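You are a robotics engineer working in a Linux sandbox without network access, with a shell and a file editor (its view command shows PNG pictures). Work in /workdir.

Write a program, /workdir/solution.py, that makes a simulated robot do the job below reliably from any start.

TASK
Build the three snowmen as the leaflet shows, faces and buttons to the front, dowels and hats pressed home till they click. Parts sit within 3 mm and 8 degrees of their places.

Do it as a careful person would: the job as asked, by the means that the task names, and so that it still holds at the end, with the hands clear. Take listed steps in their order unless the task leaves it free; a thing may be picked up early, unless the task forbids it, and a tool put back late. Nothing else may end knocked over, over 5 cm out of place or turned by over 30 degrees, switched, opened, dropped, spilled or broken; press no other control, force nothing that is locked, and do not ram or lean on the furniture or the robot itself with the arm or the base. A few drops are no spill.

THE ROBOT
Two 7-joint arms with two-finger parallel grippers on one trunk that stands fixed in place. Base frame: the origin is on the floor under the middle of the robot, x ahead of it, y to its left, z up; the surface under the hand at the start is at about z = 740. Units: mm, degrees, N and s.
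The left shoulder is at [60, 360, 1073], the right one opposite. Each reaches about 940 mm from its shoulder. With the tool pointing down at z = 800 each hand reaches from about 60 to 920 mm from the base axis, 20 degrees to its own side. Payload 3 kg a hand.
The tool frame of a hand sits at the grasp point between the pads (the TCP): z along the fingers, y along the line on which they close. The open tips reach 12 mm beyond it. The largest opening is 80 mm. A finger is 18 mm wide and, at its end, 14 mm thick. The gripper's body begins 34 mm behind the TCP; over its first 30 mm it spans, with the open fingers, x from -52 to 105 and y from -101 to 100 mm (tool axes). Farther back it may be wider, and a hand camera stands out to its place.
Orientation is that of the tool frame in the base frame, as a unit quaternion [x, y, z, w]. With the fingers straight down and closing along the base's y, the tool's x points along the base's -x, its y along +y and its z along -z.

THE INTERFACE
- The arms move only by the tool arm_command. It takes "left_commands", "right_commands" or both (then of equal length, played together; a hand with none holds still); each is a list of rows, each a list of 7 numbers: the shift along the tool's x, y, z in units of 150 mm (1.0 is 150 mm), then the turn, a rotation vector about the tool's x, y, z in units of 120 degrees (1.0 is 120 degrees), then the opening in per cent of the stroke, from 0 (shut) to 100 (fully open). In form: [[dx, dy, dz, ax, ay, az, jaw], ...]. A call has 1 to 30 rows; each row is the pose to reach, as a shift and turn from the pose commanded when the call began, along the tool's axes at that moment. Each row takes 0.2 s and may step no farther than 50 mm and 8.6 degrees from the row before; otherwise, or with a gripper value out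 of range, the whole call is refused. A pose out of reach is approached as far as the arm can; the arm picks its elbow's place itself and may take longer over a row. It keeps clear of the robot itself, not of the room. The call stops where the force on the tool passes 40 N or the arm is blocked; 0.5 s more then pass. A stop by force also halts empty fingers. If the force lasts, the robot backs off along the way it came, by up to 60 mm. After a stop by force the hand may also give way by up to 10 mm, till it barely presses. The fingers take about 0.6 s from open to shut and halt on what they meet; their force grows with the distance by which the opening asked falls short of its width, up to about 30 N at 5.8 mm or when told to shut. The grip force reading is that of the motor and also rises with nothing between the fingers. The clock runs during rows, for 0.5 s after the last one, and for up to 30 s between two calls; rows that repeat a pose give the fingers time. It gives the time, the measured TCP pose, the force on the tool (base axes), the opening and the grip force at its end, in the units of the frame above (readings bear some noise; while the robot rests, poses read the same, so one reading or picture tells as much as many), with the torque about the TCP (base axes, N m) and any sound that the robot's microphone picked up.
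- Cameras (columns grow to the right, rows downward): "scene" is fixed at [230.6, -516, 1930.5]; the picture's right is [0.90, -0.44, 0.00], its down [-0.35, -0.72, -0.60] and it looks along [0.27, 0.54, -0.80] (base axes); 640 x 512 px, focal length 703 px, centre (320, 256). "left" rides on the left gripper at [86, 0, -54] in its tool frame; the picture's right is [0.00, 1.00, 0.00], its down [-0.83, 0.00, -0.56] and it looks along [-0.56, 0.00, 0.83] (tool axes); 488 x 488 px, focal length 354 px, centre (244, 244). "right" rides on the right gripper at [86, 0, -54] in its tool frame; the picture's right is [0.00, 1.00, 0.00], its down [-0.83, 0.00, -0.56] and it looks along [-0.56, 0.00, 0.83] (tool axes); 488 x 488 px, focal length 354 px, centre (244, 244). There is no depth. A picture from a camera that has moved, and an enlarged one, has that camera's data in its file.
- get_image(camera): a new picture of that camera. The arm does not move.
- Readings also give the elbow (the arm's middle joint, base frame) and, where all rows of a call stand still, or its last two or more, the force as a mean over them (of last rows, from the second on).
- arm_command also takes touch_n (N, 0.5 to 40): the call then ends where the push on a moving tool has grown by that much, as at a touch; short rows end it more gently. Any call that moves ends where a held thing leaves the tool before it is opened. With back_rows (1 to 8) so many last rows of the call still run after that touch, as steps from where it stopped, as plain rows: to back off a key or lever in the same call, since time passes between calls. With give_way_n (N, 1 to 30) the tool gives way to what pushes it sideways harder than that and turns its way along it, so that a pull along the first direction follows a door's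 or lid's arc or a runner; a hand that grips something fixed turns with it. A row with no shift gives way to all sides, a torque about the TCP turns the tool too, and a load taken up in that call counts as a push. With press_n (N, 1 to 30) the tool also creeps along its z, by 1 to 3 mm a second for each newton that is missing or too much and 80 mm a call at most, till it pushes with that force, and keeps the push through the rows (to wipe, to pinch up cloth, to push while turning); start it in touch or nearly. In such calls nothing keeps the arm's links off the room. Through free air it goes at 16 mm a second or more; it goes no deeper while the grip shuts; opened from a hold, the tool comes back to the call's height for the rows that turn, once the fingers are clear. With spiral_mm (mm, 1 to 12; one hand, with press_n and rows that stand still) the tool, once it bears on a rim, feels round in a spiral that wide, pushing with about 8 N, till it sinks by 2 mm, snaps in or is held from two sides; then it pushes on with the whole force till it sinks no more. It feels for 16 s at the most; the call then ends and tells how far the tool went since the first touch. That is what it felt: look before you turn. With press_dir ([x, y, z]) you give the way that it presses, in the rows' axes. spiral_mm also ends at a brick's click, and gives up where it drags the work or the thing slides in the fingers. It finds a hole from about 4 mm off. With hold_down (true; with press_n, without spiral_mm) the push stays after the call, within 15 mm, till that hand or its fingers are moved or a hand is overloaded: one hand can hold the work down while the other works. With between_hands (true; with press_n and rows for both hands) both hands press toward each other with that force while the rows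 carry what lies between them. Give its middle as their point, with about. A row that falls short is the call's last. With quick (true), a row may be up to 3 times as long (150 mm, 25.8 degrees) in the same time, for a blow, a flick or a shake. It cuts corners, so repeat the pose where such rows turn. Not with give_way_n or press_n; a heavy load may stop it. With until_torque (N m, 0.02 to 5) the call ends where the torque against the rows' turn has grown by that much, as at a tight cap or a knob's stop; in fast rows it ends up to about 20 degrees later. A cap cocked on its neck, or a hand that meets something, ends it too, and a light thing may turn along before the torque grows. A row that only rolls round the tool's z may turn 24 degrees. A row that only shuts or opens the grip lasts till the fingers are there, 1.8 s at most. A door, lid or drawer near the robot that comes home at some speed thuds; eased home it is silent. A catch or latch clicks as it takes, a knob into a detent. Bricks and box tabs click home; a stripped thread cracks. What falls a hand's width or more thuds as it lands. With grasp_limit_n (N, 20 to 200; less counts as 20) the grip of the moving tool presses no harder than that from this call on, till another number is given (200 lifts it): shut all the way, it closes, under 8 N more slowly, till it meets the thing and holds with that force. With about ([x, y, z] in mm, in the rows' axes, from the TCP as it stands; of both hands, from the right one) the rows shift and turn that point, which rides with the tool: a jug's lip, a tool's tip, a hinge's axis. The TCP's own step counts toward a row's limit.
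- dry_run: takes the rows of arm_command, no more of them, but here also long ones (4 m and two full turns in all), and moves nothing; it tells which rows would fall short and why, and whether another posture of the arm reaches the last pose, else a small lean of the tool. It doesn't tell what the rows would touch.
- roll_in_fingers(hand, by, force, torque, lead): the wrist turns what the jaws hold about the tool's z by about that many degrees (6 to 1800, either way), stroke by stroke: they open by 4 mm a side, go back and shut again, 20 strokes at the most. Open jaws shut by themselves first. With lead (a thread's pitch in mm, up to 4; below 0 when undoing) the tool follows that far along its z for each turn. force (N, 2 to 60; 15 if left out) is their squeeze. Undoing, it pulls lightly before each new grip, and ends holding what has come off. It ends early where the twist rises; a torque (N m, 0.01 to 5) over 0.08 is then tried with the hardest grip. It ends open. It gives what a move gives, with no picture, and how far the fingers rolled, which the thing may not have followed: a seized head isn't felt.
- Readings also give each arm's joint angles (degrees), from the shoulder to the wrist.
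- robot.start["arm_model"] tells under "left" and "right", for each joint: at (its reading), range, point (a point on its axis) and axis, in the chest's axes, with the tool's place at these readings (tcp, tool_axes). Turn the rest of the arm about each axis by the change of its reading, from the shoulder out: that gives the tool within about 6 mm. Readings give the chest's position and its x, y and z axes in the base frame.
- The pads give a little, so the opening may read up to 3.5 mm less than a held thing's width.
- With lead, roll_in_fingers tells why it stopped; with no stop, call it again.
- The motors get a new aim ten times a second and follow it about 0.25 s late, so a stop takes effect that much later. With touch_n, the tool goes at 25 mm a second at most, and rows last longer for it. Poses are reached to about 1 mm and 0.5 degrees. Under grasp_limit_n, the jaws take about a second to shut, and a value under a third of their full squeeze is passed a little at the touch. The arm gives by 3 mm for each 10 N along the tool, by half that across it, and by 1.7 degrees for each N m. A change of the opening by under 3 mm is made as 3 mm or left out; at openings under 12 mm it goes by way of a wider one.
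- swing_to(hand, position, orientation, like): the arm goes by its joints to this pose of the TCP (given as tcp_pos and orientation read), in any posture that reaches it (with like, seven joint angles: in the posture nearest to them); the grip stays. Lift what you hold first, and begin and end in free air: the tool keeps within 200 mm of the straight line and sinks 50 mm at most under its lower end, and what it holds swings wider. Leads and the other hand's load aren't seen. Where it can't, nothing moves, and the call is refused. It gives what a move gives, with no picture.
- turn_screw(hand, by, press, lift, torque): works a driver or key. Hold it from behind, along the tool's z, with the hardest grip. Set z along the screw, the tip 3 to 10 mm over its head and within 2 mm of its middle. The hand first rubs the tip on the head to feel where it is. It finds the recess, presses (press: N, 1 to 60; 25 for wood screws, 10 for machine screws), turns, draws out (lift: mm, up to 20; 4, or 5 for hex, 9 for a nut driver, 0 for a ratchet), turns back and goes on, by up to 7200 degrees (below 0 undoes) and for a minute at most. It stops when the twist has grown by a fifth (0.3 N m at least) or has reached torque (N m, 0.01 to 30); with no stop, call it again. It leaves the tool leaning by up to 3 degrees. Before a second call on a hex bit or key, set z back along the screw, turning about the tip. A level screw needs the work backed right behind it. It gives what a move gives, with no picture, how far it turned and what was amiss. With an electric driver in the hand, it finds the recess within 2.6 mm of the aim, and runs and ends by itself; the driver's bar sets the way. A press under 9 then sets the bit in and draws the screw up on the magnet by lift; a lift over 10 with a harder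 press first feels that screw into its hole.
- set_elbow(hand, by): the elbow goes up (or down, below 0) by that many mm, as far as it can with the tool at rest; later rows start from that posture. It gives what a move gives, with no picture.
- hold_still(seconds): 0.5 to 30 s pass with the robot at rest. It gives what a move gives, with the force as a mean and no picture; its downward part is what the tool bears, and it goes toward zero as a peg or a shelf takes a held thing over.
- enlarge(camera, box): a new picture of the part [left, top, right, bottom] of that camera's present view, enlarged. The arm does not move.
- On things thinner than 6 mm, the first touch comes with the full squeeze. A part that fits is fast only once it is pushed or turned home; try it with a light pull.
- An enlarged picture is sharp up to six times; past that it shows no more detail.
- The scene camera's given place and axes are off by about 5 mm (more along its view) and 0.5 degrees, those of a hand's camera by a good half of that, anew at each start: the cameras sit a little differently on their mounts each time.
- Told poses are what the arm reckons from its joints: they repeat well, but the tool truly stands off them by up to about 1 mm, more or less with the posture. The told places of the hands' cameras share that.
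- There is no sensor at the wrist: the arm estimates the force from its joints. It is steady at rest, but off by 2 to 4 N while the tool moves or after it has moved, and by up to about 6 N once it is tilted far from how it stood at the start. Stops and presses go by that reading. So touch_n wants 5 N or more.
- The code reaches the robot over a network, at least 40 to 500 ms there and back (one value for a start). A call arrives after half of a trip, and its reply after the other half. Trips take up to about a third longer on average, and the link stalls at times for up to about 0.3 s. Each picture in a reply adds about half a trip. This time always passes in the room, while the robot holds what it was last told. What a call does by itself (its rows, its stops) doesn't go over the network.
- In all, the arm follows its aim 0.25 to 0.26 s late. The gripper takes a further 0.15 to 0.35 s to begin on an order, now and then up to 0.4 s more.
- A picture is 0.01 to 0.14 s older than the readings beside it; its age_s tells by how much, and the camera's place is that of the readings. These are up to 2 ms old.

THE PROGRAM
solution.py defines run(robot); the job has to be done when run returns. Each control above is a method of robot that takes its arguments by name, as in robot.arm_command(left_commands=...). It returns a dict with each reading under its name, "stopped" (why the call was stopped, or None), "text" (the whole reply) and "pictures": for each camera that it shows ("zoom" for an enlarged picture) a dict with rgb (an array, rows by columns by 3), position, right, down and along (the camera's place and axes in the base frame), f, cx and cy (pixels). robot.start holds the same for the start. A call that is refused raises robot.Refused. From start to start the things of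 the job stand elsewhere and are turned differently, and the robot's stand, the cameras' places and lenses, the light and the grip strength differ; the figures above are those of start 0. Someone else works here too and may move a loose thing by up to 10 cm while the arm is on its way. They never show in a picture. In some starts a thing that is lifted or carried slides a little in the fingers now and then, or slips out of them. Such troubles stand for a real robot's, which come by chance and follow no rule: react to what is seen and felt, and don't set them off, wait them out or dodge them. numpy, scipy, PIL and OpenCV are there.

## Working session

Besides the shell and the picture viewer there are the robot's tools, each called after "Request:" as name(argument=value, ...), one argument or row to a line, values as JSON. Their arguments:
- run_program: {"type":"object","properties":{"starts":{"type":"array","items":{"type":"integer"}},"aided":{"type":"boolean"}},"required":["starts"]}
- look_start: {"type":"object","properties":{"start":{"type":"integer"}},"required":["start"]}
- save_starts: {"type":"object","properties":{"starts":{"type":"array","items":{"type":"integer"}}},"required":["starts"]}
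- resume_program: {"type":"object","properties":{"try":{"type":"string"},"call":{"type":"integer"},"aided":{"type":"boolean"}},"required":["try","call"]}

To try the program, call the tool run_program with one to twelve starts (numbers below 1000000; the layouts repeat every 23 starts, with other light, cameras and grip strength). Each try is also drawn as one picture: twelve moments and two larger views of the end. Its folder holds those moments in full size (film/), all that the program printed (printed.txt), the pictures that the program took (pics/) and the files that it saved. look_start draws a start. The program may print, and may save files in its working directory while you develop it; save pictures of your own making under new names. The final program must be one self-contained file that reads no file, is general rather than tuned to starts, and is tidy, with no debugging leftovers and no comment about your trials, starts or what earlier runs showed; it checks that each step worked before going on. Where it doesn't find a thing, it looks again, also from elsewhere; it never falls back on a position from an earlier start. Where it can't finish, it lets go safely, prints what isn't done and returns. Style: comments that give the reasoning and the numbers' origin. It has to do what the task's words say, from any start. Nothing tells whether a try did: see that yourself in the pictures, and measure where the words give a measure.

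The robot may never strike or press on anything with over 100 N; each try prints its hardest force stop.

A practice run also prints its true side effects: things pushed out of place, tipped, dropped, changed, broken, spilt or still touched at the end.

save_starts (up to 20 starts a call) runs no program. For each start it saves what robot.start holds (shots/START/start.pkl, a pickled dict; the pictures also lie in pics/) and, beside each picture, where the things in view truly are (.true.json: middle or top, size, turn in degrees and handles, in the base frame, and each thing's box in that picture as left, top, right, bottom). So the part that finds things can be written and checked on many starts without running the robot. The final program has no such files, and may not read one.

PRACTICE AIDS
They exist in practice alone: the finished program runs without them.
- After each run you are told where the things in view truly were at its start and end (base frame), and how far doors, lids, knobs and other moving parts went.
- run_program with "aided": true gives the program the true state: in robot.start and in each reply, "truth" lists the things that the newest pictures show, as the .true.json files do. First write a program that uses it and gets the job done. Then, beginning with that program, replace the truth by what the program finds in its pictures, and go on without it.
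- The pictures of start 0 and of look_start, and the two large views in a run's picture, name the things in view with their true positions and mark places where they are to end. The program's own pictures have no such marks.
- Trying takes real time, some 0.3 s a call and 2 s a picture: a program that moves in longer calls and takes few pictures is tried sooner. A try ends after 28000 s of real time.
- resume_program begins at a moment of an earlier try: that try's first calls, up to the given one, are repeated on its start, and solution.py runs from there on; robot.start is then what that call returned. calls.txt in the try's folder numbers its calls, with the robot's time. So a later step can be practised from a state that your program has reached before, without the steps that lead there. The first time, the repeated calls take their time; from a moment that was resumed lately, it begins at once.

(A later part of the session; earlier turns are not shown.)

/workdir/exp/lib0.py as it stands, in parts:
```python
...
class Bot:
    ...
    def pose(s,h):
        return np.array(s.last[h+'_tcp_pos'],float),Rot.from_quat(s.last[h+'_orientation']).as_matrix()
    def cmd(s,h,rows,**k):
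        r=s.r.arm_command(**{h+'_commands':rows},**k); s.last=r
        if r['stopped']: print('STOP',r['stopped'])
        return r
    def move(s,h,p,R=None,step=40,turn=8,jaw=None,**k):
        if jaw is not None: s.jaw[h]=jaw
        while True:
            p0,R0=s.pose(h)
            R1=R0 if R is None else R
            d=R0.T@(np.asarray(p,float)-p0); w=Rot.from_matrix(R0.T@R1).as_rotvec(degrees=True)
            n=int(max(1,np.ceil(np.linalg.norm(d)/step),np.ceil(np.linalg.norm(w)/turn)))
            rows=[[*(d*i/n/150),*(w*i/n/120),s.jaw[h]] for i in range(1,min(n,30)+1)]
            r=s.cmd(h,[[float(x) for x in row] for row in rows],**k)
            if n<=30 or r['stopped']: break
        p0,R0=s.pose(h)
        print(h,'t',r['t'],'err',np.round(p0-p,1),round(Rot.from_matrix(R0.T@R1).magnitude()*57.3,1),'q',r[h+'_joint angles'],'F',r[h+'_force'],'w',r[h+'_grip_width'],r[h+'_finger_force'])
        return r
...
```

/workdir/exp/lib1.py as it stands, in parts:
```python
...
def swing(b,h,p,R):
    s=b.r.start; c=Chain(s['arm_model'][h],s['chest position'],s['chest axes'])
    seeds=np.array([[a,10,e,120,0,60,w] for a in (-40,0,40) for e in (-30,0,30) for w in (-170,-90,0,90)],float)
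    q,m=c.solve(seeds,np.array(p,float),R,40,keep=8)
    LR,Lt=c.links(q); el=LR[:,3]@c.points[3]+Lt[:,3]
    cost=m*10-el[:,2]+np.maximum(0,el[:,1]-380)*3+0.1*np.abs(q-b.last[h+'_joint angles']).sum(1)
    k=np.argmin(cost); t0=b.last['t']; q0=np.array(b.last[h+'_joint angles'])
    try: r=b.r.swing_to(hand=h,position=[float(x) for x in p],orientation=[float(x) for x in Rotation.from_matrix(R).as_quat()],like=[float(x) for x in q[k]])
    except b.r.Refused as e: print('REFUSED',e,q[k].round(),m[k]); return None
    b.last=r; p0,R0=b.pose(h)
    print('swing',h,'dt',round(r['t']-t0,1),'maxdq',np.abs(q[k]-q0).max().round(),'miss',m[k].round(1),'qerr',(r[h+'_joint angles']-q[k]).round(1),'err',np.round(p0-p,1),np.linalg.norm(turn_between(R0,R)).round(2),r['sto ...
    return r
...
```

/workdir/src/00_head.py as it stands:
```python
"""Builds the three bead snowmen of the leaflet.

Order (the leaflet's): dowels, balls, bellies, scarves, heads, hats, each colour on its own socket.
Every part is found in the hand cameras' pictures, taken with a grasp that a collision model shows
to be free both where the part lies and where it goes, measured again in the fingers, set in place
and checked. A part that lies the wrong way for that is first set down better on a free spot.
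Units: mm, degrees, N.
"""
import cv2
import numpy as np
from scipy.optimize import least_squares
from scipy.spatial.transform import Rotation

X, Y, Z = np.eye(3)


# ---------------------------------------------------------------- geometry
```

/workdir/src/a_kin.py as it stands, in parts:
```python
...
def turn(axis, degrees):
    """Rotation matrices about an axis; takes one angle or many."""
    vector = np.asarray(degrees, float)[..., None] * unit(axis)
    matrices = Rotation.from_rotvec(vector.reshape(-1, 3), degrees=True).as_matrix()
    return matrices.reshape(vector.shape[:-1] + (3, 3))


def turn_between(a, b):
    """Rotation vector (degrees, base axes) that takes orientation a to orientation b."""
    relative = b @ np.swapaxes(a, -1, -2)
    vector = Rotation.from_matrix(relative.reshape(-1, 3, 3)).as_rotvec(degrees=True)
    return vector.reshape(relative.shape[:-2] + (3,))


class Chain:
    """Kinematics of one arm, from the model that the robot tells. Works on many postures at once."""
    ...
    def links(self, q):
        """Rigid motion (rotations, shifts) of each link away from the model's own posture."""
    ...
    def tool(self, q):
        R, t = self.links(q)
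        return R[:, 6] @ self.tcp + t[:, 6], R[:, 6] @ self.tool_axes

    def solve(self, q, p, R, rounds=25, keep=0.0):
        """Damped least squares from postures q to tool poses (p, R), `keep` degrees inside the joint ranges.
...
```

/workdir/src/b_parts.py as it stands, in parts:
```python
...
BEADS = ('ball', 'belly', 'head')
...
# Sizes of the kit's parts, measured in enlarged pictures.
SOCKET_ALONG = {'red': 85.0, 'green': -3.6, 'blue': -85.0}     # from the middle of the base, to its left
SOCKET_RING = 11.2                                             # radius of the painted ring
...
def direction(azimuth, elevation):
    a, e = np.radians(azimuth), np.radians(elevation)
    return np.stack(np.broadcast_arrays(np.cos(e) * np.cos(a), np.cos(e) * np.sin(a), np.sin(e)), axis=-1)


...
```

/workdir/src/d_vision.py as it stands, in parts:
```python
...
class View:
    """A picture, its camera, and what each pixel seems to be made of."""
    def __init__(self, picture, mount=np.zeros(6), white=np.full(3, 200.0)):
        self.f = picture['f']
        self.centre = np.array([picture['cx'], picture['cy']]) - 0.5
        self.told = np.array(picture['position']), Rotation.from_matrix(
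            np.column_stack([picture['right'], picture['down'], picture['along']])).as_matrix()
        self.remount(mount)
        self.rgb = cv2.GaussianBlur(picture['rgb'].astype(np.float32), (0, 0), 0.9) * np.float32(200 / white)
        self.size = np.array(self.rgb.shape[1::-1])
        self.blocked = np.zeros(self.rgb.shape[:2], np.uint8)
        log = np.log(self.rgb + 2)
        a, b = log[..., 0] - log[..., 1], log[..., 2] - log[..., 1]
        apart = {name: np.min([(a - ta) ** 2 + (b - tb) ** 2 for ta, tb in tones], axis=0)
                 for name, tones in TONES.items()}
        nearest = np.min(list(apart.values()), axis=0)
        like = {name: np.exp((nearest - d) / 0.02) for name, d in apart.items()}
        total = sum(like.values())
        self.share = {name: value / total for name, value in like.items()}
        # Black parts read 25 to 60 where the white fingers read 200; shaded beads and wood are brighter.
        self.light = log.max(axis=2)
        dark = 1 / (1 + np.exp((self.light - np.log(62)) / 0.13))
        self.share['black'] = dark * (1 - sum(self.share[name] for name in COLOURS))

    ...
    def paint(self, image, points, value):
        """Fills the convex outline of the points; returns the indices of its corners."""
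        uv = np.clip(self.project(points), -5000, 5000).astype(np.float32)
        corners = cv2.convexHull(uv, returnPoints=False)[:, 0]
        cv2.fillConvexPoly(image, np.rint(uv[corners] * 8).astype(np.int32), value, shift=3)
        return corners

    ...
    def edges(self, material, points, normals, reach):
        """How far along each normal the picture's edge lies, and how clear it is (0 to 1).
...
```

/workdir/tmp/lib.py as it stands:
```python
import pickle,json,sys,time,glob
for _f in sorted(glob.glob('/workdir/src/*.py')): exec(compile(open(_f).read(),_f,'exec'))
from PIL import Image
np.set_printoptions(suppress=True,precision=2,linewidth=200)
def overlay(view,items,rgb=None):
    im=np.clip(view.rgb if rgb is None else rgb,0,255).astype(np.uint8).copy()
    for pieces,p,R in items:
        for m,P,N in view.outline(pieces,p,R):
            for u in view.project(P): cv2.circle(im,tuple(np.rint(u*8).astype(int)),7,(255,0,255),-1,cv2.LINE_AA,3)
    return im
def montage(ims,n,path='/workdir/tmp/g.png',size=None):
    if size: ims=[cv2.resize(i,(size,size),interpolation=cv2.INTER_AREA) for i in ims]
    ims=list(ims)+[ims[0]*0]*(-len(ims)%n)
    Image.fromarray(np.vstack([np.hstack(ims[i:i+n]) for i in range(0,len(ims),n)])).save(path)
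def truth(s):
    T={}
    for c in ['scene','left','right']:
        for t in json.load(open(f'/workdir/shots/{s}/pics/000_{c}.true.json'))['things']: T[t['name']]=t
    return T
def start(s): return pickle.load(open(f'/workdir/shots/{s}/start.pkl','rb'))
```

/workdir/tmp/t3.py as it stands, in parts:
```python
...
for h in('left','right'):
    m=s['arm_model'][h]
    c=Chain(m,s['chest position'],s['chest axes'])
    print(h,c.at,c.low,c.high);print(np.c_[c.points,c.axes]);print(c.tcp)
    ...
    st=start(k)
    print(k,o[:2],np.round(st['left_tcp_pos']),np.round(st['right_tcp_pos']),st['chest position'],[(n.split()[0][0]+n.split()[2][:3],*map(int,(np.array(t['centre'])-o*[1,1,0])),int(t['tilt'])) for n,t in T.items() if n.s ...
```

View /workdir/tmp/g.png

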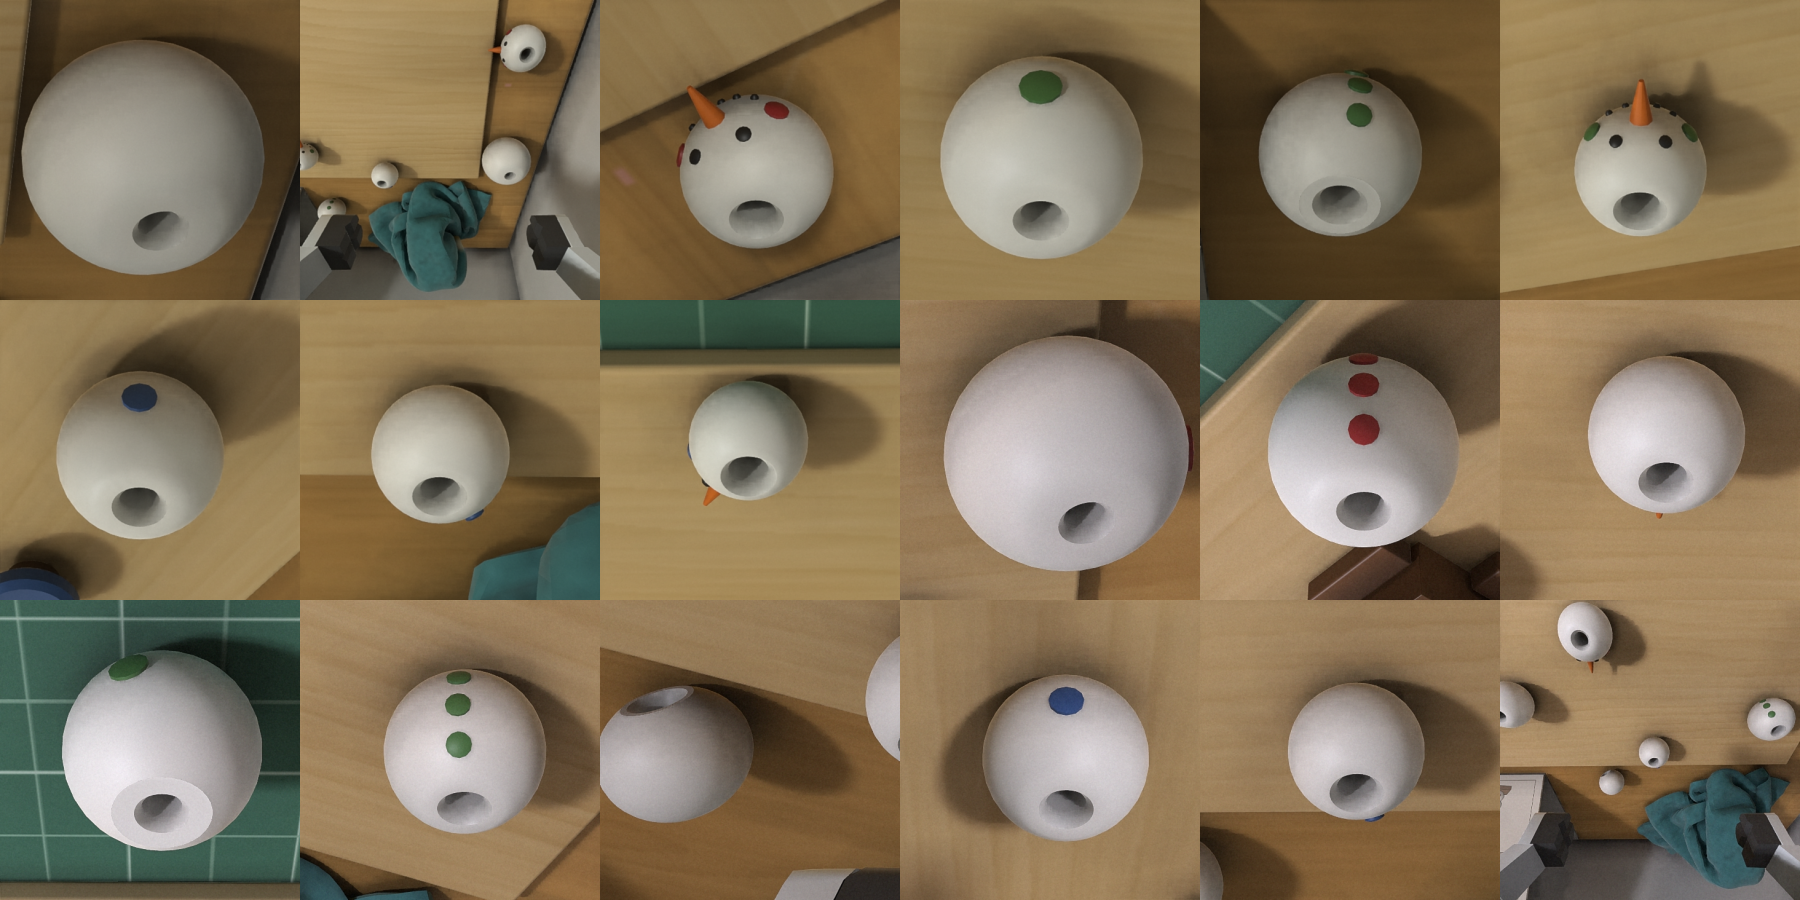

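```bash
cd /workdir && cat > src/c_world.py <<'E'


# ---------------------------------------------------------------- the bench, and what may collide

class Box:
    """A box from its x, y and z ranges, turned by `lean` degrees about y through its middle."""

    def __init__(self, x, y, z, lean=0.0):
        ranges = np.array([x, y, z], float)
        self.middle, self.half, self.axes = ranges.mean(axis=1), np.abs(np.diff(ranges)[:, 0]) / 2, turn(Y, lean)

    def distance(self, points):
        """Distance of points from the box; below zero inside it."""
        beyond = np.abs((points - self.middle) @ self.axes) - self.half
        outside = np.maximum(beyond, 0)
        return np.sqrt(np.einsum('...i,...i', outside, outside)) + np.minimum(beyond.max(axis=-1), 0)

    def grid(self, spacing=np.inf):
        """Its corners, and points along its edges."""
        ticks = [np.linspace(-1, 1, 2 + int(2 * half / spacing)) for half in self.half]
        points = np.stack(np.meshgrid(*ticks), axis=-1).reshape(-1, 3)
        return self.middle + (points[(np.abs(points) == 1).sum(axis=1) >= 2] * self.half) @ self.axes.T


# The fixed furniture, measured in pictures from the middle of the snowmen's base (x back, y left).
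TABLE_TOP, BASE_TOP = 740.0, 770.0
SURFACES = [Box((-1000, 1000), (-1500, 1500), (0, TABLE_TOP)),
            Box((-113, 210), (-440, 440), (0, 749)),                          # work board
            Box((-40, 40), (-130, 130), (0, BASE_TOP)),
            *(Box((137, 153), (y - 8, y + 8), (0, 756)) for y in (-70, 0, 70))]  # the scarves' stands
RACK = Box((129, 165), (-407, -231), (0, 772))
OBSTACLES = [RACK,
             Box((-52, 52), (-145, 145), (0, 761)),                           # stops round the base
             Box((-1000, 1000), (522, 900), (0, 2500)),                       # left wall
             Box((430, 900), (-1500, 1500), (0, 2500)),                       # back wall
             Box((303, 363), (-252, 135), (712, 1012), lean=28.7),            # leaflet
             Box((265, 500), (-1500, 300), (1020, 1115)),                     # chalk shelf
             Box((-700, 60), (425, 600), (1255, 1350)),                       # coat pegs
             Box((222, 430), (262, 462), (0, 785)),                           # cloth
             Box((100, 430), (-900, -455), (0, 790))]                         # towel
TABLE_RANGE = np.array([(-375, 430), (-620, 520)])

# The hand in its tool frame: the spans that the robot tells, refined from pictures.
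HAND = [Box((-20.5, 20.5), (-101, 101), (-56, -34)), Box((-26, 26), (-101, 101), (-80, -56)),
        Box((-32, 32), (-104, 101), (-107, -80)), Box((-45, 45), (-45, 45), (-160, -107)),
        Box((-32, 32), (-104, 84), (-145, -107)), Box((-52, -20), (-16, 16), (-80, -44)),
        Box((81, 105), (-13, 13), (-76, -52), lean=-34),                      # camera
        Box((28, 84), (-5, 5), (-86.5, -76.5), lean=-22)]                     # its stalk
HAND_POINTS = np.vstack([box.grid(30) for box in HAND])
CAMERA_PLACE, CAMERA_LEAN = np.array([86.0, 0, -54]), 34.2
WIDEST = 80.0


def fingers(gap):
    """The two fingertips and the two finger bodies at that opening."""
    return [Box(x, side * (gap / 2 + np.array(y)), z) for side in (-1, 1)
            for x, y, z in [((-9, 9), (0, 14), (-6, 12)), ((-10.5, 10.5), (3, 26), (-34, -6))]]


def hand_axes(azimuth, pitch, roll=0.0):
    """Tool axes with the camera's side toward `azimuth` and the fingers leaning that way by `pitch`."""
    return turn(Z, azimuth) @ turn(X, roll) @ turn(-Y, pitch) @ np.diag([1.0, -1, -1])


def carried(balls, p, R):
    """Spheres (x, y, z, radius) given in a frame, at one or many poses of that frame."""
    centres = np.asarray(p)[..., None, :] + balls[:, :3] @ np.swapaxes(R, -1, -2)
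    return np.concatenate([centres, np.broadcast_to(balls[:, 3:], centres.shape[:-1] + (1,))], axis=-1)


def between(balls, others):
    """Least distance of each set of spheres (n, m, 4) from the other spheres."""
    flat = balls.reshape(-1, 4)
    apart = cdist(flat[:, :3], others[:, :3]) - flat[:, 3:] - others[:, 3]
    return apart.reshape(len(balls), -1).min(axis=1, initial=FAR)


FAR = 60.0      # clearances beyond this are of no interest


class Thing:
    """A part on the bench. A bead is `known` once its spots have told which it is and how it is turned."""

    def __init__(self, shape, p, R):
        self.shape, self.p, self.R = shape, p, R
        self.known = shape.kind not in BEADS
        self.built = False

    def balls(self):
        return carried(self.shape.balls if self.known else self.shape.balls[:1], self.p, self.R)


class Bench:
    """Where the base and the parts are."""

    def __init__(self):
        self.origin, self.axes = np.zeros(3), np.eye(3)
        self.things = []

    def local(self, points):
        return (points - self.origin) @ self.axes

    def point(self, x, y, z):
        return self.origin + self.axes @ np.array([x, y, z], float)

    def socket(self, colour):
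        return self.point(*SOCKET_PLACE[colour], BASE_TOP)

    def ground(self, points):
        """Height of the surface under the points."""
        xy = self.local(points)[..., :2]
        return np.max([(box.middle[2] + box.half[2]) * (np.abs(xy - box.middle[:2]) < box.half[:2]).all(axis=-1)
                       for box in SURFACES], axis=0)

    def balls(self, skip=()):
        return np.vstack([np.zeros((0, 4))] + [thing.balls() for thing in self.things if thing not in skip])

    def room(self, balls, boxes=SURFACES + OBSTACLES):
        """Least distance of each set of spheres (n, m, 4) from the furniture."""
        centres, radii = self.local(balls[..., :3]), balls[..., 3]
        middles = centres.mean(axis=1)
        extent = (np.linalg.norm(centres - middles[:, None], axis=2) + radii).max(axis=1)
        least = np.full(len(balls), FAR)
        for box in boxes:
            near = box.distance(middles) - extent < least
            least[near] = np.minimum(least[near], (box.distance(centres[near]) - radii[near]).min(axis=1))
        return least

    def hand_room(self, p, R, gap, skip=()):
        """Least distance of the hand, at each pose, from the furniture and the parts."""
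        boxes = HAND + fingers(gap)
        points = np.vstack([HAND_POINTS] + [box.grid(10) for box in boxes[len(HAND):]])
        least = self.room(carried(np.column_stack([points, np.zeros(len(points))]), p, R))
        balls = self.balls(skip)
        pose, ball = np.nonzero(cdist(p - 55 * R[:, :, 2], balls[:, :3]) - balls[:, 3] < 140 + least[:, None])
        local = np.einsum('ni,nij->nj', balls[ball, :3] - p[pose], R[pose])
        np.minimum.at(least, pose, np.min([box.distance(local) for box in boxes], axis=0) - balls[ball, 3])
        return least
E
cat > src/e_arm.py <<'E'


# ---------------------------------------------------------------- one arm

class Trouble(Exception):
    """A step went wrong; the job looks again and tries anew."""


class Arm:
    """Moves one arm clear of the bench, and takes pictures with its camera."""

    # Starting postures for the search: three elbow swivels, both wrist bends, three rolls of the hand.
    SEEDS = np.array([(-swivel, 20, swivel, 115, bend, 50, roll)
                      for swivel in (-35, 0, 35) for bend in (-50, 50) for roll in (-165, -45, 75)], float)

    def __init__(self, robot, side, bench):
        self.robot, self.side, self.bench = robot, side, bench
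        start = robot.start
        self.chain = Chain(start['arm_model'][side], start['chest position'], start['chest axes'])
        self.limbs = self.limb_spheres()
        self.other = None
        self.mount = np.zeros(6)
        # The open fingers, which are white, show in the lower corners of the hand camera's picture.
        rgb = start['pictures'][side]['rgb']
        self.white = np.median(np.hstack([rgb[405:425, 2:12], rgb[405:425, 476:486]]).reshape(-1, 3), axis=0)
        self.held = self.hold = None        # the thing in the fingers, and its pose in the tool frame
        self.jaw = WIDEST
        self.read(start)
        self.aim = self.p, self.R

    def limb_spheres(self):
        """Spheres round the links, as (link, spheres in the model's posture); sizes from pictures."""
        points, axes = self.chain.points, self.chain.axes
        shoulder, bend, elbow, wrist, flange = points[[1, 2, 3, 5, 6]]
        forearm = axes[4] * np.sign(axes[4] @ (wrist - elbow))
        back = -self.chain.tool_axes[:, 2]
        return [(2, np.array([(*shoulder + (bend - shoulder) * share, 65) for share in (0.5, 0.75, 1)])),
                (3, np.array([(*elbow + side * axes[3], 62) for side in (-50, 50)]
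                             + [(*wrist - run * forearm, 62) for run in (240, 310, 380)])),
                (4, np.array([(*wrist - run * forearm - side * axes[5], 50)
                              for run, side in ((0, 0), (0, 75), (80, 75), (160, 50))])),
                (5, np.array([(*flange + run * back, 50) for run in (70, 115)]))]

    def spheres(self, q):
        R, t = self.chain.links(q)
        return np.concatenate([carried(balls, t[:, link], R[:, link]) for link, balls in self.limbs], axis=1)

    def body(self):
        """Spheres round the whole arm as it stands now."""
        hand = np.array([(0, y, -70, 50) for y in (-65, 0, 65)] + [(0, 0, -15, 55), (85, 0, -65, 30)], float)
        return np.vstack([self.spheres(self.q)[0], carried(hand, self.p, self.R)])

    def read(self, reply):
        self.p = np.array(reply[self.side + '_tcp_pos'], float)
        self.R = Rotation.from_quat(reply[self.side + '_orientation']).as_matrix()
        self.q = np.array(reply[self.side + '_joint angles'], float)
        self.force = np.array(reply[self.side + '_force'], float)
        self.width = reply[self.side + '_grip_width']
        if self.held:
            self.held.p, self.held.R = self.p + self.R @ self.hold[0], self.R @ self.hold[1]
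        return reply

    # ---- planning

    def limb_room(self, q):
        """Clearance of the links, less 15 mm since the elbow doesn't follow the plan exactly."""
        balls = self.spheres(q)
        return np.minimum(self.bench.room(balls), between(balls, np.vstack([self.other.body(), self.bench.balls(
            [self.held])]))) - 15

    def clearance(self, q):
        """Clearance of the whole arm and what it holds, in each posture."""
        p, R = self.chain.tool(q)
        hand = carried(np.array([(0, y, -60, 75) for y in (-50, 50)], float), p, R)
        least = [self.limb_room(q), between(hand, self.other.body()),
                 self.bench.hand_room(p, R, max(self.jaw, self.width), [self.held])]
        if self.held:
            balls = carried(carried(self.held.shape.balls, *self.hold), p, R)
            least += [self.bench.room(balls), between(balls, self.bench.balls([self.held]))]
        return np.min(least, axis=0)

    def postures(self, p, R, rise=0.0, near=None):
        """For each tool pose: the posture `rise` above it from which the tool goes straight down, and its cost.

        The cost is in seconds of travel from posture `near`, plus a toll for strained joints; inf if there is none.
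        """
        chain, near = self.chain, self.q if near is None else near
        wrist = p - 207 * R[:, :, 2] - chain.points[1]
        heading = np.degrees(np.arctan2(wrist[:, 1], wrist[:, 0])) * chain.axes[0, 2]
        seeds = self.SEEDS + heading[:, None, None] * np.eye(7)[0]
        seeds = np.concatenate([seeds, np.broadcast_to(near, (len(p), 1, 7))], axis=1)
        # Upper arm, forearm and wrist offset add up to 807 mm.
        pose = np.repeat(np.nonzero(np.linalg.norm(wrist, axis=1) < 807)[0], seeds.shape[1])
        q, toll = seeds[np.unique(pose)].reshape(-1, 7), np.zeros(len(pose))
        best, cost = np.zeros((len(p), 7)), np.full(len(p), np.inf)
        for height in np.linspace(0, rise, 1 + int(np.ceil(rise / 60))):
            if not len(q):
                return best, cost
            q, miss = chain.solve(q, p[pose] + height * Z, R[pose], 6 if height else 24, keep=6 if height else 9)
            pose, q, toll = (values[miss < 1] for values in (pose, q, toll))
            if len(q):
                room = self.limb_room(q)
                margin = np.minimum(q - chain.low, chain.high - q)
                strain = (np.maximum(0, 25 - margin) ** 2).sum(axis=1) / 100 + np.maximum(0, 30 - room) / 15
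                toll = np.maximum(toll, strain)
                pose, q, toll = (values[room > 0] for values in (pose, q, toll))
        # Postures near the seeds' plain one keep the elbow up and the moves between them short.
        total = toll + np.abs(q - near).max(axis=1, initial=0) / 40 + (np.abs(q[:, 2]) + np.abs(q[:, 4]) / 2) / 60
        for i in np.argsort(-total):
            best[pose[i]], cost[pose[i]] = q[i], total[i]
        return best, cost

    def swing_is_free(self, a, b, margin):
        """Whether the joints can go straight from a to b, clear of all and within swing_to's own bounds."""
        share = np.linspace(0, 1, 3 + int(np.abs(b - a).max() / 2))[:, None]
        q = a + share * (b - a)
        p = self.chain.tool(q)[0]
        if np.linalg.norm(p - p[0] - share * (p[-1] - p[0]), axis=1).max() > 170:
            return False
        if p[:, 2].min() < p[[0, -1], 2].min() - 35:
            return False
        room = self.clearance(q)
        return room.min() > min(margin, room[0] - 1, room[-1] - 1)

    def route(self, goal, margin=18):
        """The quickest chain of free swings to a posture, by way of raised and halfway postures where needed."""
        if self.swing_is_free(self.q, goal, margin):
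            return [goal]
        ends = np.array([self.q, goal])
        random = np.random.default_rng(0)
        base = np.vstack([ends, ends.mean(axis=0), self.q + (goal - self.q) * random.uniform(0.2, 0.8, (8, 7))])
        p, R = self.chain.tool(base)
        nodes = [base[2:]] + [self.chain.solve(base, p + shift, R, 8, keep=6)[0]
                              for shift in (70 * Z, 160 * Z, 160 * Z - 120 * X, 260 * Z - 60 * X)]
        nodes = np.vstack(nodes)
        nodes = np.vstack([ends, nodes[self.clearance(nodes) > margin]])
        seconds, checked = 1.5 + cdist(nodes, nodes, 'chebyshev') / 40, set()
        while True:
            before = dijkstra(seconds, indices=1, return_predecessors=True)[1]
            if before[0] < 0:
                raise Trouble('no free way for the arm')
            path = [0]
            while path[-1] != 1:
                path.append(before[path[-1]])
            for edge in zip(path, path[1:]):
                if edge not in checked and not self.swing_is_free(*nodes[list(edge)], margin):
                    seconds[edge] = seconds[edge[::-1]] = np.inf
                    break
                checked.add(edge)
            else:
                return nodes[path[1:]]

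    # ---- moving

    def swing(self, goal):
        """Goes through free air to a posture."""
        for q in self.route(goal):
            (p,), (R,) = self.chain.tool(q)
            try:
                reply = self.read(self.robot.swing_to(hand=self.side, position=p.tolist(), like=q.tolist(),
                                                      orientation=Rotation.from_matrix(R).as_quat().tolist()))
            except self.robot.Refused as reason:
                raise Trouble(f'swing refused: {reason}') from None
            self.aim = (self.p, self.R) if reply['stopped'] else (p, R)
            if reply['stopped']:
                raise Trouble(reply['stopped'])

    def line(self, p, R=None, pace=30.0, rest=0, **options):
        """Goes straight to a pose by `pace` mm a row at most, stays `rest` rows, and returns the reply."""
        p0, R0 = self.aim
        R = R0 if R is None else R
        shift, spin = (p - p0) @ R0, turn_between(R0, R) @ R0
        count = int(np.clip(np.ceil(max(np.linalg.norm(shift) / pace, np.linalg.norm(spin) / 6)), 1, 30 - rest))
        shares = np.minimum(np.arange(1, count + rest + 1) / count, 1)
        rows = [[*(share * shift / 150).tolist(), *(share * spin / 120).tolist(), 100 * float(self.jaw) / WIDEST]
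                for share in shares]
        reply = self.read(self.robot.arm_command(**{self.side + '_commands': rows}, **options))
        # Rows count from the pose last commanded; a stop or a press makes that the pose reached.
        self.aim = (self.p, self.R) if reply['stopped'] or 'press_n' in options else (p, R)
        return reply

    def grip(self, jaw):
        self.jaw = min(jaw, WIDEST)
        return self.line(self.aim[0], rest=1)

    # ---- looking

    def view(self, point=None, radius=None):
        """A picture from this hand: the whole one, or one enlarged to show `radius` round a point."""
        if point is None:
            reply = self.robot.get_image(camera=self.side)
        else:
            lean = self.R @ turn(Y, -CAMERA_LEAN)
            local = (point - self.p - self.R @ CAMERA_PLACE) @ lean
            half = int(np.clip(354 * (radius + 4) / max(local[2], 1), 42, 244))
            middle = np.clip(244 + 354 * np.array([local[1], -local[0]]) / max(local[2], 1), half, 488 - half)
            left, top = int(middle[0]) - half, int(middle[1]) - half
            reply = self.robot.enlarge(camera=self.side, box=[left, top, left + 2 * half, top + 2 * half])
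        self.read(reply)
        view = View(reply['pictures'][self.side if point is None else 'zoom'], self.mount, self.white)
        for box in fingers(self.width):
            grown = box.middle + (box.grid() - box.middle) * (1 + 1.2 / box.half)
            view.paint(view.robot, self.p + grown @ self.R.T, 1)
        view.blocked = view.robot.copy()
        return view

    def camera_poses(self, point, azimuth, elevation, distance):
        """Tool poses whose camera looks at the point along these headings and dips; both ways up."""
        R = np.concatenate([hand_axes(azimuth + 180, elevation - 90 + CAMERA_LEAN),
                            hand_axes(azimuth, 90 - elevation + CAMERA_LEAN)])
        sight = np.tile(direction(azimuth, -elevation) * np.reshape(distance, (-1, 1)), (2, 1))
        return point - sight - R @ CAMERA_PLACE, R
E
python3 - <<'E'
import re
p='/workdir/src/00_head.py'; s=open(p).read()
s=s.replace("from scipy.spatial.transform import Rotation","from scipy.sparse.csgraph import dijkstra\nfrom scipy.spatial.distance import cdist\nfrom scipy.spatial.transform import Rotation");open(p,'w').write(s)
p='/workdir/src/b_parts.py'; s=open(p).read()
s=s.replace("SOCKET_ALONG = {'red': 85.0, 'green': -3.6, 'blue': -85.0}     # from the middle of the base, to its left","SOCKET_PLACE = {'red': (0, 85.0), 'green': (0, -3.6), 'blue': (0, -85.0)}    # from the middle of the base");open(p,'w').write(s)
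p='/workdir/src/d_vision.py'; s=open(p).read()
s=s.replace("        self.blocked = np.zeros(self.rgb.shape[:2], np.uint8)\n","        self.robot = np.zeros(self.rgb.shape[:2], np.uint8)      # pixels that the robot hides\n        self.blocked = self.robot.copy()                         # ... and other things, too\n");open(p,'w').write(s)
E
cat > tmp/t5.py <<'E'
exec(open('/workdir/tmp/lib.py').read())
class Fake:
    def __init__(s,k): s.start=start(k)
r=Fake(0); b=Bench(); b.origin=np.array([600,176,0.])
L,Rr=Arm(r,'left',b),Arm(r,'right',b);L.other,Rr.other=Rr,L
print(L.white,Rr.white,len(HAND_POINTS),L.clearance(L.q),Rr.clearance(Rr.q))
Rr.q=np.array([-10,0,0,120,0,60,0.]);(Rr.p,),(Rr.R,)=Rr.chain.tool(Rr.q)
az=np.arange(-180,180,30.)
for pt in([600,176,800],[600,91,800],[650,311,800],[450,400,765],[600,450,765],[750,450,765],[880,400,765]):
  for pitch in (0,42,53,-33):
    R=hand_axes(az,pitch);p=np.tile(np.array(pt,float),(len(az),1));t=time.time()
    q,c=L.postures(p,R,150 if pt[2]==800 else 60);dt=time.time()-t
    S=L.SEEDS;L.SEEDS=np.random.default_rng(0).uniform([-60,-30,-90,40,-150,-20,-200],[60,80,90,160,150,150,110],(100,7));q2,c2=L.postures(p,R,150 if pt[2]==800 else 60);L.SEEDS=S
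    print(pt,pitch,np.round(c,1),'extra',int((np.isfinite(c2)&~np.isfinite(c)).sum()),round(dt,2))
E
python3 tmp/t5.py
```

```text
[173. 171. 163.] [180. 192. 191.] 232 [45.] [45.]
[600, 176, 800] 0 [0.8 1.5 2.4 3.7 7.2 4.8 3.8 3.  2.3 1.5 0.8 0.8] extra 0 0.04
[600, 176, 800] 42 [1.6 1.4 1.8 2.3 2.7 4.2 3.6 2.5 1.8 1.4 1.5 1.6] extra 0 0.04
[600, 176, 800] 53 [2.2 1.7 1.8 2.3 3.3 8.  5.1 3.  2.1 1.6 1.8 2.1] extra 0 0.04
[600, 176, 800] -33 [4.7 3.8 3.8 4.2 6.4 4.6 3.9 3.6 3.3 3.  2.6 2. ] extra 0 0.04
[600, 91, 800] 0 [1.  1.8 2.6 4.  5.9 4.4 3.6 2.8 2.1 1.4 1.  1. ] extra 0 0.03
[600, 91, 800] 42 [1.9 1.6 2.  2.5 2.9 4.6 3.1 2.2 1.7 1.5 1.9 2. ] extra 0 0.04
[600, 91, 800] 53 [2.5 1.8 1.9 2.4 3.6 inf 4.  2.7 1.9 1.8 2.3 3.4] extra 0 0.04
[600, 91, 800] -33 [3.1 3.7 3.7 4.9 5.8 4.3 3.8 3.5 3.1 2.8 2.4 2.5] extra 0 0.04
[650, 311, 800] 0 [0.7 1.2 2.  2.8 4.4 6.  4.2 3.4 2.6 1.8 1.2 0.8] extra 0 0.03
[650, 311, 800] 42 [3.4 2.  1.6 2.1 2.5 3.2 4.8 2.8 2.1 1.5 1.5 2.1] extra 0 0.04
[650, 311, 800] 53 [inf 4.  1.6 2.  2.7 4.2 inf 3.6 2.5 1.7 1.8 4.2] extra 0 0.04
[650, 311, 800] -33 [2.5 3.1 3.4 3.9 6.5 5.3 4.1 3.7 3.4 3.1 2.8 2.2] extra 0 0.04
[450, 400, 765] 0 [1.6 1.6 2.4 3.2 4.1 7.1 5.1 4.3 3.5 2.8 2.  1.6] extra 0 0.03
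[450, 400, 765] 42 [1.  1.  1.1 1.8 3.  4.6 inf 5.4 3.7 2.2 1.3 1. ] extra 0 0.03
[450, 400, 765] 53 [1.1 1.2 1.2 1.9 3.  5.2 inf 6.3 3.8 2.2 1.4 1.2] extra 0 0.03
[450, 400, 765] -33 [8.3 7.3 5.2 4.4 4.2 5.3 4.4 4.1 4.  3.8 4.3 4.7] extra 0 0.03
[600, 450, 765] 0 [1.  0.9 1.6 2.3 3.3 5.5 4.5 3.7 3.  2.2 1.4 1. ] extra 0 0.03
[600, 450, 765] 42 [1.5 1.5 1.6 1.7 2.4 3.6 6.6 4.6 3.  2.  1.5 1.5] extra 0 0.03
[600, 450, 765] 53 [1.8 1.8 1.9 3.  3.1 3.9 inf 5.6 3.4 2.2 1.7 1.8] extra 0 0.03
[600, 450, 765] -33 [4.4 4.8 2.7 3.5 4.1 6.2 4.4 4.  3.7 3.5 3.4 3.6] extra 0 0.03
[750, 450, 765] 0 [1.4 1.4 1.6 2.4 3.5 7.5 4.5 3.7 2.9 2.1 1.5 1.5] extra 0 0.03
[750, 450, 765] 42 [inf inf 4.1 2.  2.4 2.9 4.2 3.5 2.3 2.  inf inf] extra 0 0.03
[750, 450, 765] 53 [inf inf inf 3.5 2.4 3.5 7.7 4.4 2.7 2.1 4.5 inf] extra 0 0.02
[750, 450, 765] -33 [1.8 1.9 2.6 3.4 inf inf inf inf 3.4 3.1 2.9 2.6] extra 0 0.03
[880, 400, 765] 0 [inf inf inf inf inf inf inf inf inf inf inf inf] extra 0 0.0
[880, 400, 765] 42 [inf inf inf inf 3.6 3.2 4.1 2.7 4.3 inf inf inf] extra 0 0.02
[880, 400, 765] 53 [inf inf inf inf 3.5 2.9 4.2 2.9 3.7 inf inf inf] extra 0 0.02
[880, 400, 765] -33 [1.9 2.9 inf inf inf inf inf inf inf inf inf 2.9] extra 0 0.02
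```

```bash
cd /workdir && cat > exp/lib2.py <<'E'

import pickle
np.set_printoptions(suppress=True,precision=1,linewidth=200)
LOG=[]
class Spy:
    def __init__(s,r): s.r=r; s.start=r.start; s.Refused=r.Refused; s.last=r.start; s.truth={}; s.tag=''; s.note(r.start)
    def note(s,r):
        for t in r.get('truth') or []: s.truth[t['name']]=t
    def __getattr__(s,n):
        def f(**k):
            r=getattr(s.r,n)(**k); s.last=r; s.note(r)
            for c,p in r.get('pictures',{}).items():
                LOG.append(dict(p,cam=k.get('camera'),tag=s.tag,read={a:b for a,b in r.items() if a not in('pictures','text')}))
            return r
        return f
def extra(r):
    return [l for l in r['text'].split('\n') if l and not l.startswith(('left_','right_','chest','t:')) and 'joints allow' not in l]
def say(a,r,tag=''):
    print(tag,'t',r['t'],a.p,'F',a.force,'w',a.width,extra(r))
def goto(a,p,R,rise=0):
    p=np.atleast_2d(np.array(p,float)); R=np.reshape(R,(-1,3,3)); p=np.broadcast_to(p,(len(R),3))
    q,c=a.postures(p,R,rise); c=c+100*(a.bench.hand_room(p+rise*Z,R,a.jaw,[a.held])<8); k=c.argmin()
    if c[k]>50: print('NO POSTURE',p[0],c); return False
    a.swing(q[k]); return True
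def look(a,P,az,el,d,rad=None,off=(0,0,0),tag=''):
    a.robot.tag=tag
    if goto(a,*a.camera_poses(np.array(P,float)+off,np.array([az]),np.array([el]),d)):
        return a.view(np.array(P,float),rad) if rad else a.view()
def setup(robot,o):
    r=Spy(robot); b=Bench(); b.origin=np.array([*o,0.]); L,R=Arm(r,'left',b),Arm(r,'right',b); L.other,R.other=R,L
    return r,b,L,R
def save(): pickle.dump(LOG,open('log.pkl','wb'))
E
cat > exp/e4.py <<'E'
def run(robot):
  try:
    r,b,L,R=setup(robot,(600,176)); S=b.point(0,0,770)
    for c,y in(('green',-380),('red',-320),('blue',-260)):
        s=SHAPES['dowel',c]; b.things.append(Thing(s,b.point(145,y,753-s.low),np.eye(3)))
    goto(R,[480,-300,1050],hand_axes(180,0))
    for az,el,d,off in [(0,56,170,(0,0,0)),(0,85,400,(0,0,0)),(80,60,260,(0,0,0)),(-70,50,300,(60,0,0)),(170,75,200,(0,0,0)),(0,35,300,(0,0,60))]:
        look(L,S,az,el,d,115,off,'cal')
    look(L,b.point(100,480,740),60,60,260,tag='wall');look(L,b.point(100,480,740),10,45,260,tag='wall')
    look(L,b.point(300,350,760),0,25,330,tag='cloth');look(L,b.point(280,250,760),-35,35,330,tag='cloth');look(L,b.point(300,300,760),30,55,300,tag='cloth')
    goto(L,[400,480,1050],hand_axes(180,0))
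    for az,el,d,off in [(0,56,170,(0,0,0)),(30,80,380,(0,0,0)),(90,50,260,(0,0,0)),(20,35,300,(0,0,60))]:
        look(R,S,az,el,d,115,off,'cal')
    look(R,b.point(145,-320,820),0,35,300,120,tag='rack')
    for th,pitch in zip(b.things[::-1],(0,42,0)):
        c=th.shape.colour; r.tag='dowel '+c; R.jaw=30; R.line(R.aim[0])
        az=np.arange(-180,180,15.) if pitch==0 else np.array([0.,10,20])
        Rs=hand_axes(az,pitch); Rs=Rs[b.hand_room(np.tile(th.p,(len(az),1)),Rs,30,[th])>5]
        goto(R,th.p,Rs,50); R.view(); R.line(th.p); say(R,R.grip(0),'grip')
        R.held,R.hold=th,((th.p-R.p)@R.R,R.R.T@th.R)
        say(R,R.line(th.p+45*Z),'lift')
        top=b.socket(c)-th.shape.low*Z
        az=np.arange(-180,180,15.) if pitch==0 else np.array([30.,40,50])
        Rs=hand_axes(az,pitch); Rs=Rs[b.hand_room(np.tile(top-15*Z,(len(az),1)),Rs,30,[th])>5]
        goto(R,top-15*Z,Rs,50); say(R,R.line(top+5*Z,rest=2),'over'); R.view(); R.view(b.socket(c),16)
        down=(-Z@R.R).tolist()
        say(R,R.line(top-20*Z,pace=1.5,touch_n=6),'touch'); R.view(b.socket(c),16)
        say(R,R.line(R.aim[0],rest=3,press_n=12,press_dir=down,spiral_mm=3),'spiral')
        for n in (20,28): say(R,R.line(R.aim[0],rest=6,press_n=n,press_dir=down),f'press{n}')
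        say(R,R.line(R.aim[0],rest=3),'rest');R.view()
        say(R,R.line(R.aim[0]+4*Z,pace=1,touch_n=6),'pull')
        R.held=None; R.grip(30); th.p=top-14*Z; R.line(R.aim[0]+60*Z); R.view()
        print({k:(v['centre'],v['foot_top_z'],v['tilt']) for k,v in r.truth.items() if 'dowel' in k})
  finally: save()
E
cat src/*.py exp/lib2.py exp/e4.py > solution.py && python3 -c "import solution"
```

```text
(no output)
```

Request:
run_program(
  starts=[0],
  aided=true,
)

```text
start 0: the program crashed; ended at 4 s after 3 calls; force stops 0; side effects: none; picture: runs/008_start0/film.png
truly, at the start (base frame, mm): red buttoned ball middle [660.0, 556.0, 774.0], turned -52.0 degrees; red buttoned belly middle [511.0, 280.0, 769.0], turned 79.0 degrees; red scarf ring middle [745.0, 176.0, 760.0], turned -90.0 degrees; red cheeked head middle [634.0, 403.0, 765.0], turned 162.0 degrees; green buttoned ball middle [526.0, 444.0, 770.0], turned -106.0 degrees; green buttoned belly middle [762.0, 634.0, 757.0], turned 167.0 degrees; green scarf ring middle [745.0, 106.0, 760.0], turned -90.0 degrees; green cheeked head middle [636.0, 662.0, 754.0], turned -156.0 degrees; blue buttoned ball middle [681.0, 326.0, 767.0], turned -167.0 degrees; blue buttoned belly middle [704.0, 382.0, 764.0], turned -13.0 degrees; blue scarf ring middle [745.0, 246.0, 760.0], turned -90.0 degrees; blue cheeked head middle [551.0, 378.0, 761.0], turned -53.0 degrees; red tipped dowel middle [745.0, -144.0, 830.0], turned -90.0 degrees; red banded hat middle [615.0, -184.0, 762.0], turned -90.0 degrees; green tipped dowel middle [745.0, -204.0, 822.0], turned -90.0 degrees; green banded hat middle [595.0, -34.0, 761.0], turned -90.0 degrees
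truly, at the end (base frame, mm): red buttoned ball middle [660.0, 556.0, 774.0], turned -52.0 degrees; red buttoned belly middle [511.0, 280.0, 769.0], turned 79.0 degrees; red scarf ring middle [745.0, 176.0, 760.0], turned -90.0 degrees; red cheeked head middle [634.0, 403.0, 765.0], turned 162.0 degrees; green buttoned ball middle [526.0, 444.0, 770.0], turned -106.0 degrees; green buttoned belly middle [762.0, 634.0, 757.0], turned 167.0 degrees; green scarf ring middle [745.0, 106.0, 760.0], turned -90.0 degrees; green cheeked head middle [636.0, 662.0, 754.0], turned -156.0 degrees; blue buttoned ball middle [681.0, 326.0, 767.0], turned -167.0 degrees; blue buttoned belly middle [704.0, 382.0, 764.0], turned -13.0 degrees; blue scarf ring middle [745.0, 246.0, 760.0], turned -90.0 degrees; blue cheeked head middle [551.0, 378.0, 761.0], turned -53.0 degrees; red tipped dowel middle [745.0, -144.0, 830.0], turned -90.0 degrees; red banded hat middle [615.0, -184.0, 762.0], turned -90.0 degrees; green tipped dowel middle [745.0, -204.0, 822.0], turned -90.0 degrees; green banded hat middle [595.0, -34.0, 761.0], turned -90.0 degrees
Traceback (most recent call last):
  File "solution.py", line 750, in run
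    look(L,S,az,el,d,115,off,'cal')
    ~~~~^^^^^^^^^^^^^^^^^^^^^^^^^^^
  File "solution.py", line 738, in look
    return a.view(np.array(P,float),rad) if rad else a.view()
           ~~~~~~^^^^^^^^^^^^^^^^^^^^^^^
  File "solution.py", line 697, in view
    self.read(reply)
    ~~~~~~~~~^^^^^^^
  File "solution.py", line 552, in read
    self.p = np.array(reply[self.side + '_tcp_pos'], float)
                      ~~~~~^^^^^^^^^^^^^^^^^^^^^^^^
KeyError: 'left_tcp_pos'
```

```bash
cd /workdir && cat > tmp/t6.py <<'E'
exec(open('/workdir/tmp/lib.py').read())
for k in range(0,23,2):
    s=start(k)
    for h in('left','right'):
        p=s['pictures'][h];R=Rotation.from_quat(s[h+'_orientation']).as_matrix()
        print(k,h,(np.array(p['position'])-s[h+'_tcp_pos'])@R,np.round(np.array(p['along'])@R,3).tolist(),p['f'],p['cx'],p['rgb'].shape,end=' | ')
    p=s['pictures']['scene'];print(np.round(p['position']),p['f'])
print(s['left_orientation'],s['pictures']['left']['along'],s['pictures']['left']['position'],s['left_tcp_pos'],s['pictures']['left'].keys())
E
python3 tmp/t6.py
```

```text
0 left [ 85.4    0.27 -54.7 ] [-0.562, 0.001, 0.827] 353.6 244.0 (488, 488, 3) | 0 right [ 86.9  -1.4 -54.1] [-0.562, 0.001, 0.827] 353.6 244.0 (488, 488, 3) | [ 231. -516. 1930.] 703.4
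2 left [ 86.4  -0.7 -54.6] [-0.562, -0.001, 0.827] 353.6 244.0 (488, 488, 3) | 2 right [ 87.9    0.18 -53.9 ] [-0.562, -0.001, 0.827] 353.6 244.0 (488, 488, 3) | [ 332. -446. 1557.] 526.9
4 left [ 85.21   0.4  -55.03] [-0.562, -0.0, 0.827] 353.6 244.0 (488, 488, 3) | 4 right [ 86.7  -1.6 -53.9] [-0.562, -0.001, 0.827] 353.6 244.0 (488, 488, 3) | [ 398.  330. 1813.] 419.4
6 left [ 85.6  -0.4 -54.9] [-0.563, -0.001, 0.827] 353.6 244.0 (488, 488, 3) | 6 right [ 87.61  -0.48 -53.72] [-0.564, 0.0, 0.826] 353.6 244.0 (488, 488, 3) | [ 336.  391. 1836.] 548.9
8 left [ 86.8   -0.05 -54.9 ] [-0.563, 0.001, 0.827] 353.6 244.0 (488, 488, 3) | 8 right [ 85.5   1.3 -54.1] [-0.563, 0.001, 0.826] 353.6 244.0 (488, 488, 3) | [ 122. -640. 1073.] 573.0
10 left [ 86.6   0.  -54.4] [-0.562, -0.002, 0.827] 353.6 244.0 (488, 488, 3) | 10 right [ 85.5   0.7 -53.8] [-0.562, -0.002, 0.827] 353.6 244.0 (488, 488, 3) | [ 409.  338. 1875.] 566.6
12 left [ 85.7   -0.87 -54.7 ] [-0.563, 0.002, 0.826] 353.6 244.0 (488, 488, 3) | 12 right [ 87.7   0.4 -53.8] [-0.563, 0.001, 0.826] 353.6 244.0 (488, 488, 3) | [ 176.  345. 2147.] 703.4
14 left [ 86.3  -0.6 -54.8] [-0.562, 0.0, 0.827] 353.6 244.0 (488, 488, 3) | 14 right [ 87.     1.19 -53.8 ] [-0.562, 0.002, 0.827] 353.6 244.0 (488, 488, 3) | [ 391.  -70. 1783.] 544.7
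16 left [ 86.   -0.7 -54.5] [-0.562, 0.001, 0.827] 353.6 244.0 (488, 488, 3) | 16 right [ 87.5   0.5 -54.1] [-0.561, 0.001, 0.828] 353.6 244.0 (488, 488, 3) | [ 414.   -3. 1819.] 631.3
18 left [ 87.1  -0.1 -54.6] [-0.562, -0.0, 0.827] 353.6 244.0 (488, 488, 3) | 18 right [ 86.    1.5 -54.2] [-0.562, -0.0, 0.827] 353.6 244.0 (488, 488, 3) | [ 199. -550. 1270.] 595.6
20 left [ 85.5   0.2 -54.7] [-0.562, -0.0, 0.827] 353.6 244.0 (488, 488, 3) | 20 right [ 86.51  -0.95 -54.03] [-0.563, -0.0, 0.827] 353.6 244.0 (488, 488, 3) | [ 375. -111. 1784.] 539.5
22 left [ 86.4  -0.6 -54.8] [-0.562, -0.0, 0.827] 353.6 244.0 (488, 488, 3) | 22 right [ 86.8   1.1 -54. ] [-0.562, -0.001, 0.827] 353.6 244.0 (488, 488, 3) | [ 334.  530. 1779.] 522.2
[0.0, 1.0, 0.0, 0.0] [ 0.56 -0.   -0.83] [ 330.9  337.5 1147.7] [417.3, 338.1, 1092.9] dict_keys(['position', 'right', 'down', 'along', 'f', 'cx', 'cy', 'age_s', 'rgb'])
```

```bash
cd /workdir && cat > tmp/t6.py <<'E'
exec(open('/workdir/tmp/lib.py').read())
L=pickle.load(open('runs/007_start0/log.pkl','rb'))
for l in L:
    p,R=l['left' if l['cam']=='left' else 'right_pose']
    print(l['cam'],(l['position']-p)@R,(np.array(l['along'])@R).round(4).tolist(),(np.array(l['right'])@R).round(4).tolist(),l['age_s'])
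print(list(L[0]['along']),list(L[0]['position']))
E
python3 tmp/t6.py; cat runs/008_start0/calls.txt | head
```

```text
left [ 85.1    0.37 -54.3 ] [-0.5619, 0.0011, 0.8272] [-0.001, 1.0, -0.0021] 0.075
left [ 85.69   0.09 -54.32] [-0.5632, 0.002, 0.8263] [-0.0004, 1.0, -0.0028] 0.083
left [ 85.77  -0.5  -54.37] [-0.5648, -0.0, 0.8254] [-0.0024, 1.0, -0.0016] 0.066
left [ 85.89   0.36 -54.55] [-0.5603, 0.0008, 0.8283] [0.0004, 0.9999, -0.0007] 0.065
left [ 85.15  -0.2  -54.37] [-0.5626, -0.0002, 0.8267] [-0.002, 1.0, -0.0011] 0.092
left [ 86.76  -0.33 -54.41] [-0.5631, -0.0011, 0.8263] [0.0002, 1.0, 0.0015] 0.08
right [ 86.93  -0.59 -54.18] [-0.5635, 0.0001, 0.8261] [-0.0007, 1.0, -0.0005] 0.066
right [ 87.15  -0.14 -53.55] [-0.5634, 0.0016, 0.8262] [-0.0008, 1.0, -0.0025] 0.088
right [ 87.     0.54 -54.39] [-0.5625, -0.0001, 0.8268] [0.0, 1.0, 0.0002] 0.072
right [ 87.44  -0.79 -54.44] [-0.5627, 0.0016, 0.8266] [-0.0013, 1.0, -0.0029] 0.092
right [ 86.99  -0.96 -54.65] [-0.562, -0.0003, 0.8271] [0.0003, 1.0, 0.0005] 0.063
right [ 86.99  -0.96 -54.65] [-0.5619, -0.0004, 0.8271] [0.0005, 1.0, 0.0009] 0.093
right [ 87.35  -0.59 -54.34] [-0.5635, 0.0013, 0.8261] [-0.0002, 0.9999, -0.0018] 0.074
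right [ 87.35  -0.68 -54.44] [-0.564, 0.0011, 0.8258] [-0.0003, 1.0, -0.0016] 0.07
right [ 86.35  -1.1  -54.  ] [-0.5611, -0.0002, 0.8277] [-0.0009, 1.0, -0.0003] 0.092
right [ 87.59  -0.2  -53.88] [-0.5608, 0.0039, 0.8278] [0.001, 1.0, -0.004] 0.084
left [ 85.22   0.5  -54.22] [-0.5623, -0.001, 0.8269] [-0.0013, 1.0, 0.0004] 0.093
right [ 86.99  -1.12 -54.18] [-0.5616, 0.0007, 0.8275] [-0.0013, 1.0, -0.0017] 0.077
left [ 85.16   0.34 -54.25] [-0.5619, 0.0022, 0.8273] [-0.0006, 1.0, -0.0032] 0.094
left [ 85.18   0.14 -54.28] [-0.5626, 0.0009, 0.8268] [-0.0003, 1.0, -0.0014] 0.092
left [ 85.22  -0.07 -54.4 ] [-0.5625, 0.0009, 0.8268] [-0.0005, 1.0, -0.0015] 0.083
[np.float64(0.5619), np.float64(0.0022), np.float64(-0.8272)] [np.float64(427.6), np.float64(177.1), np.float64(1023.4)]
1 1.4 s swing_to
2 3.4 s swing_to
3 3.5 s enlarge
```

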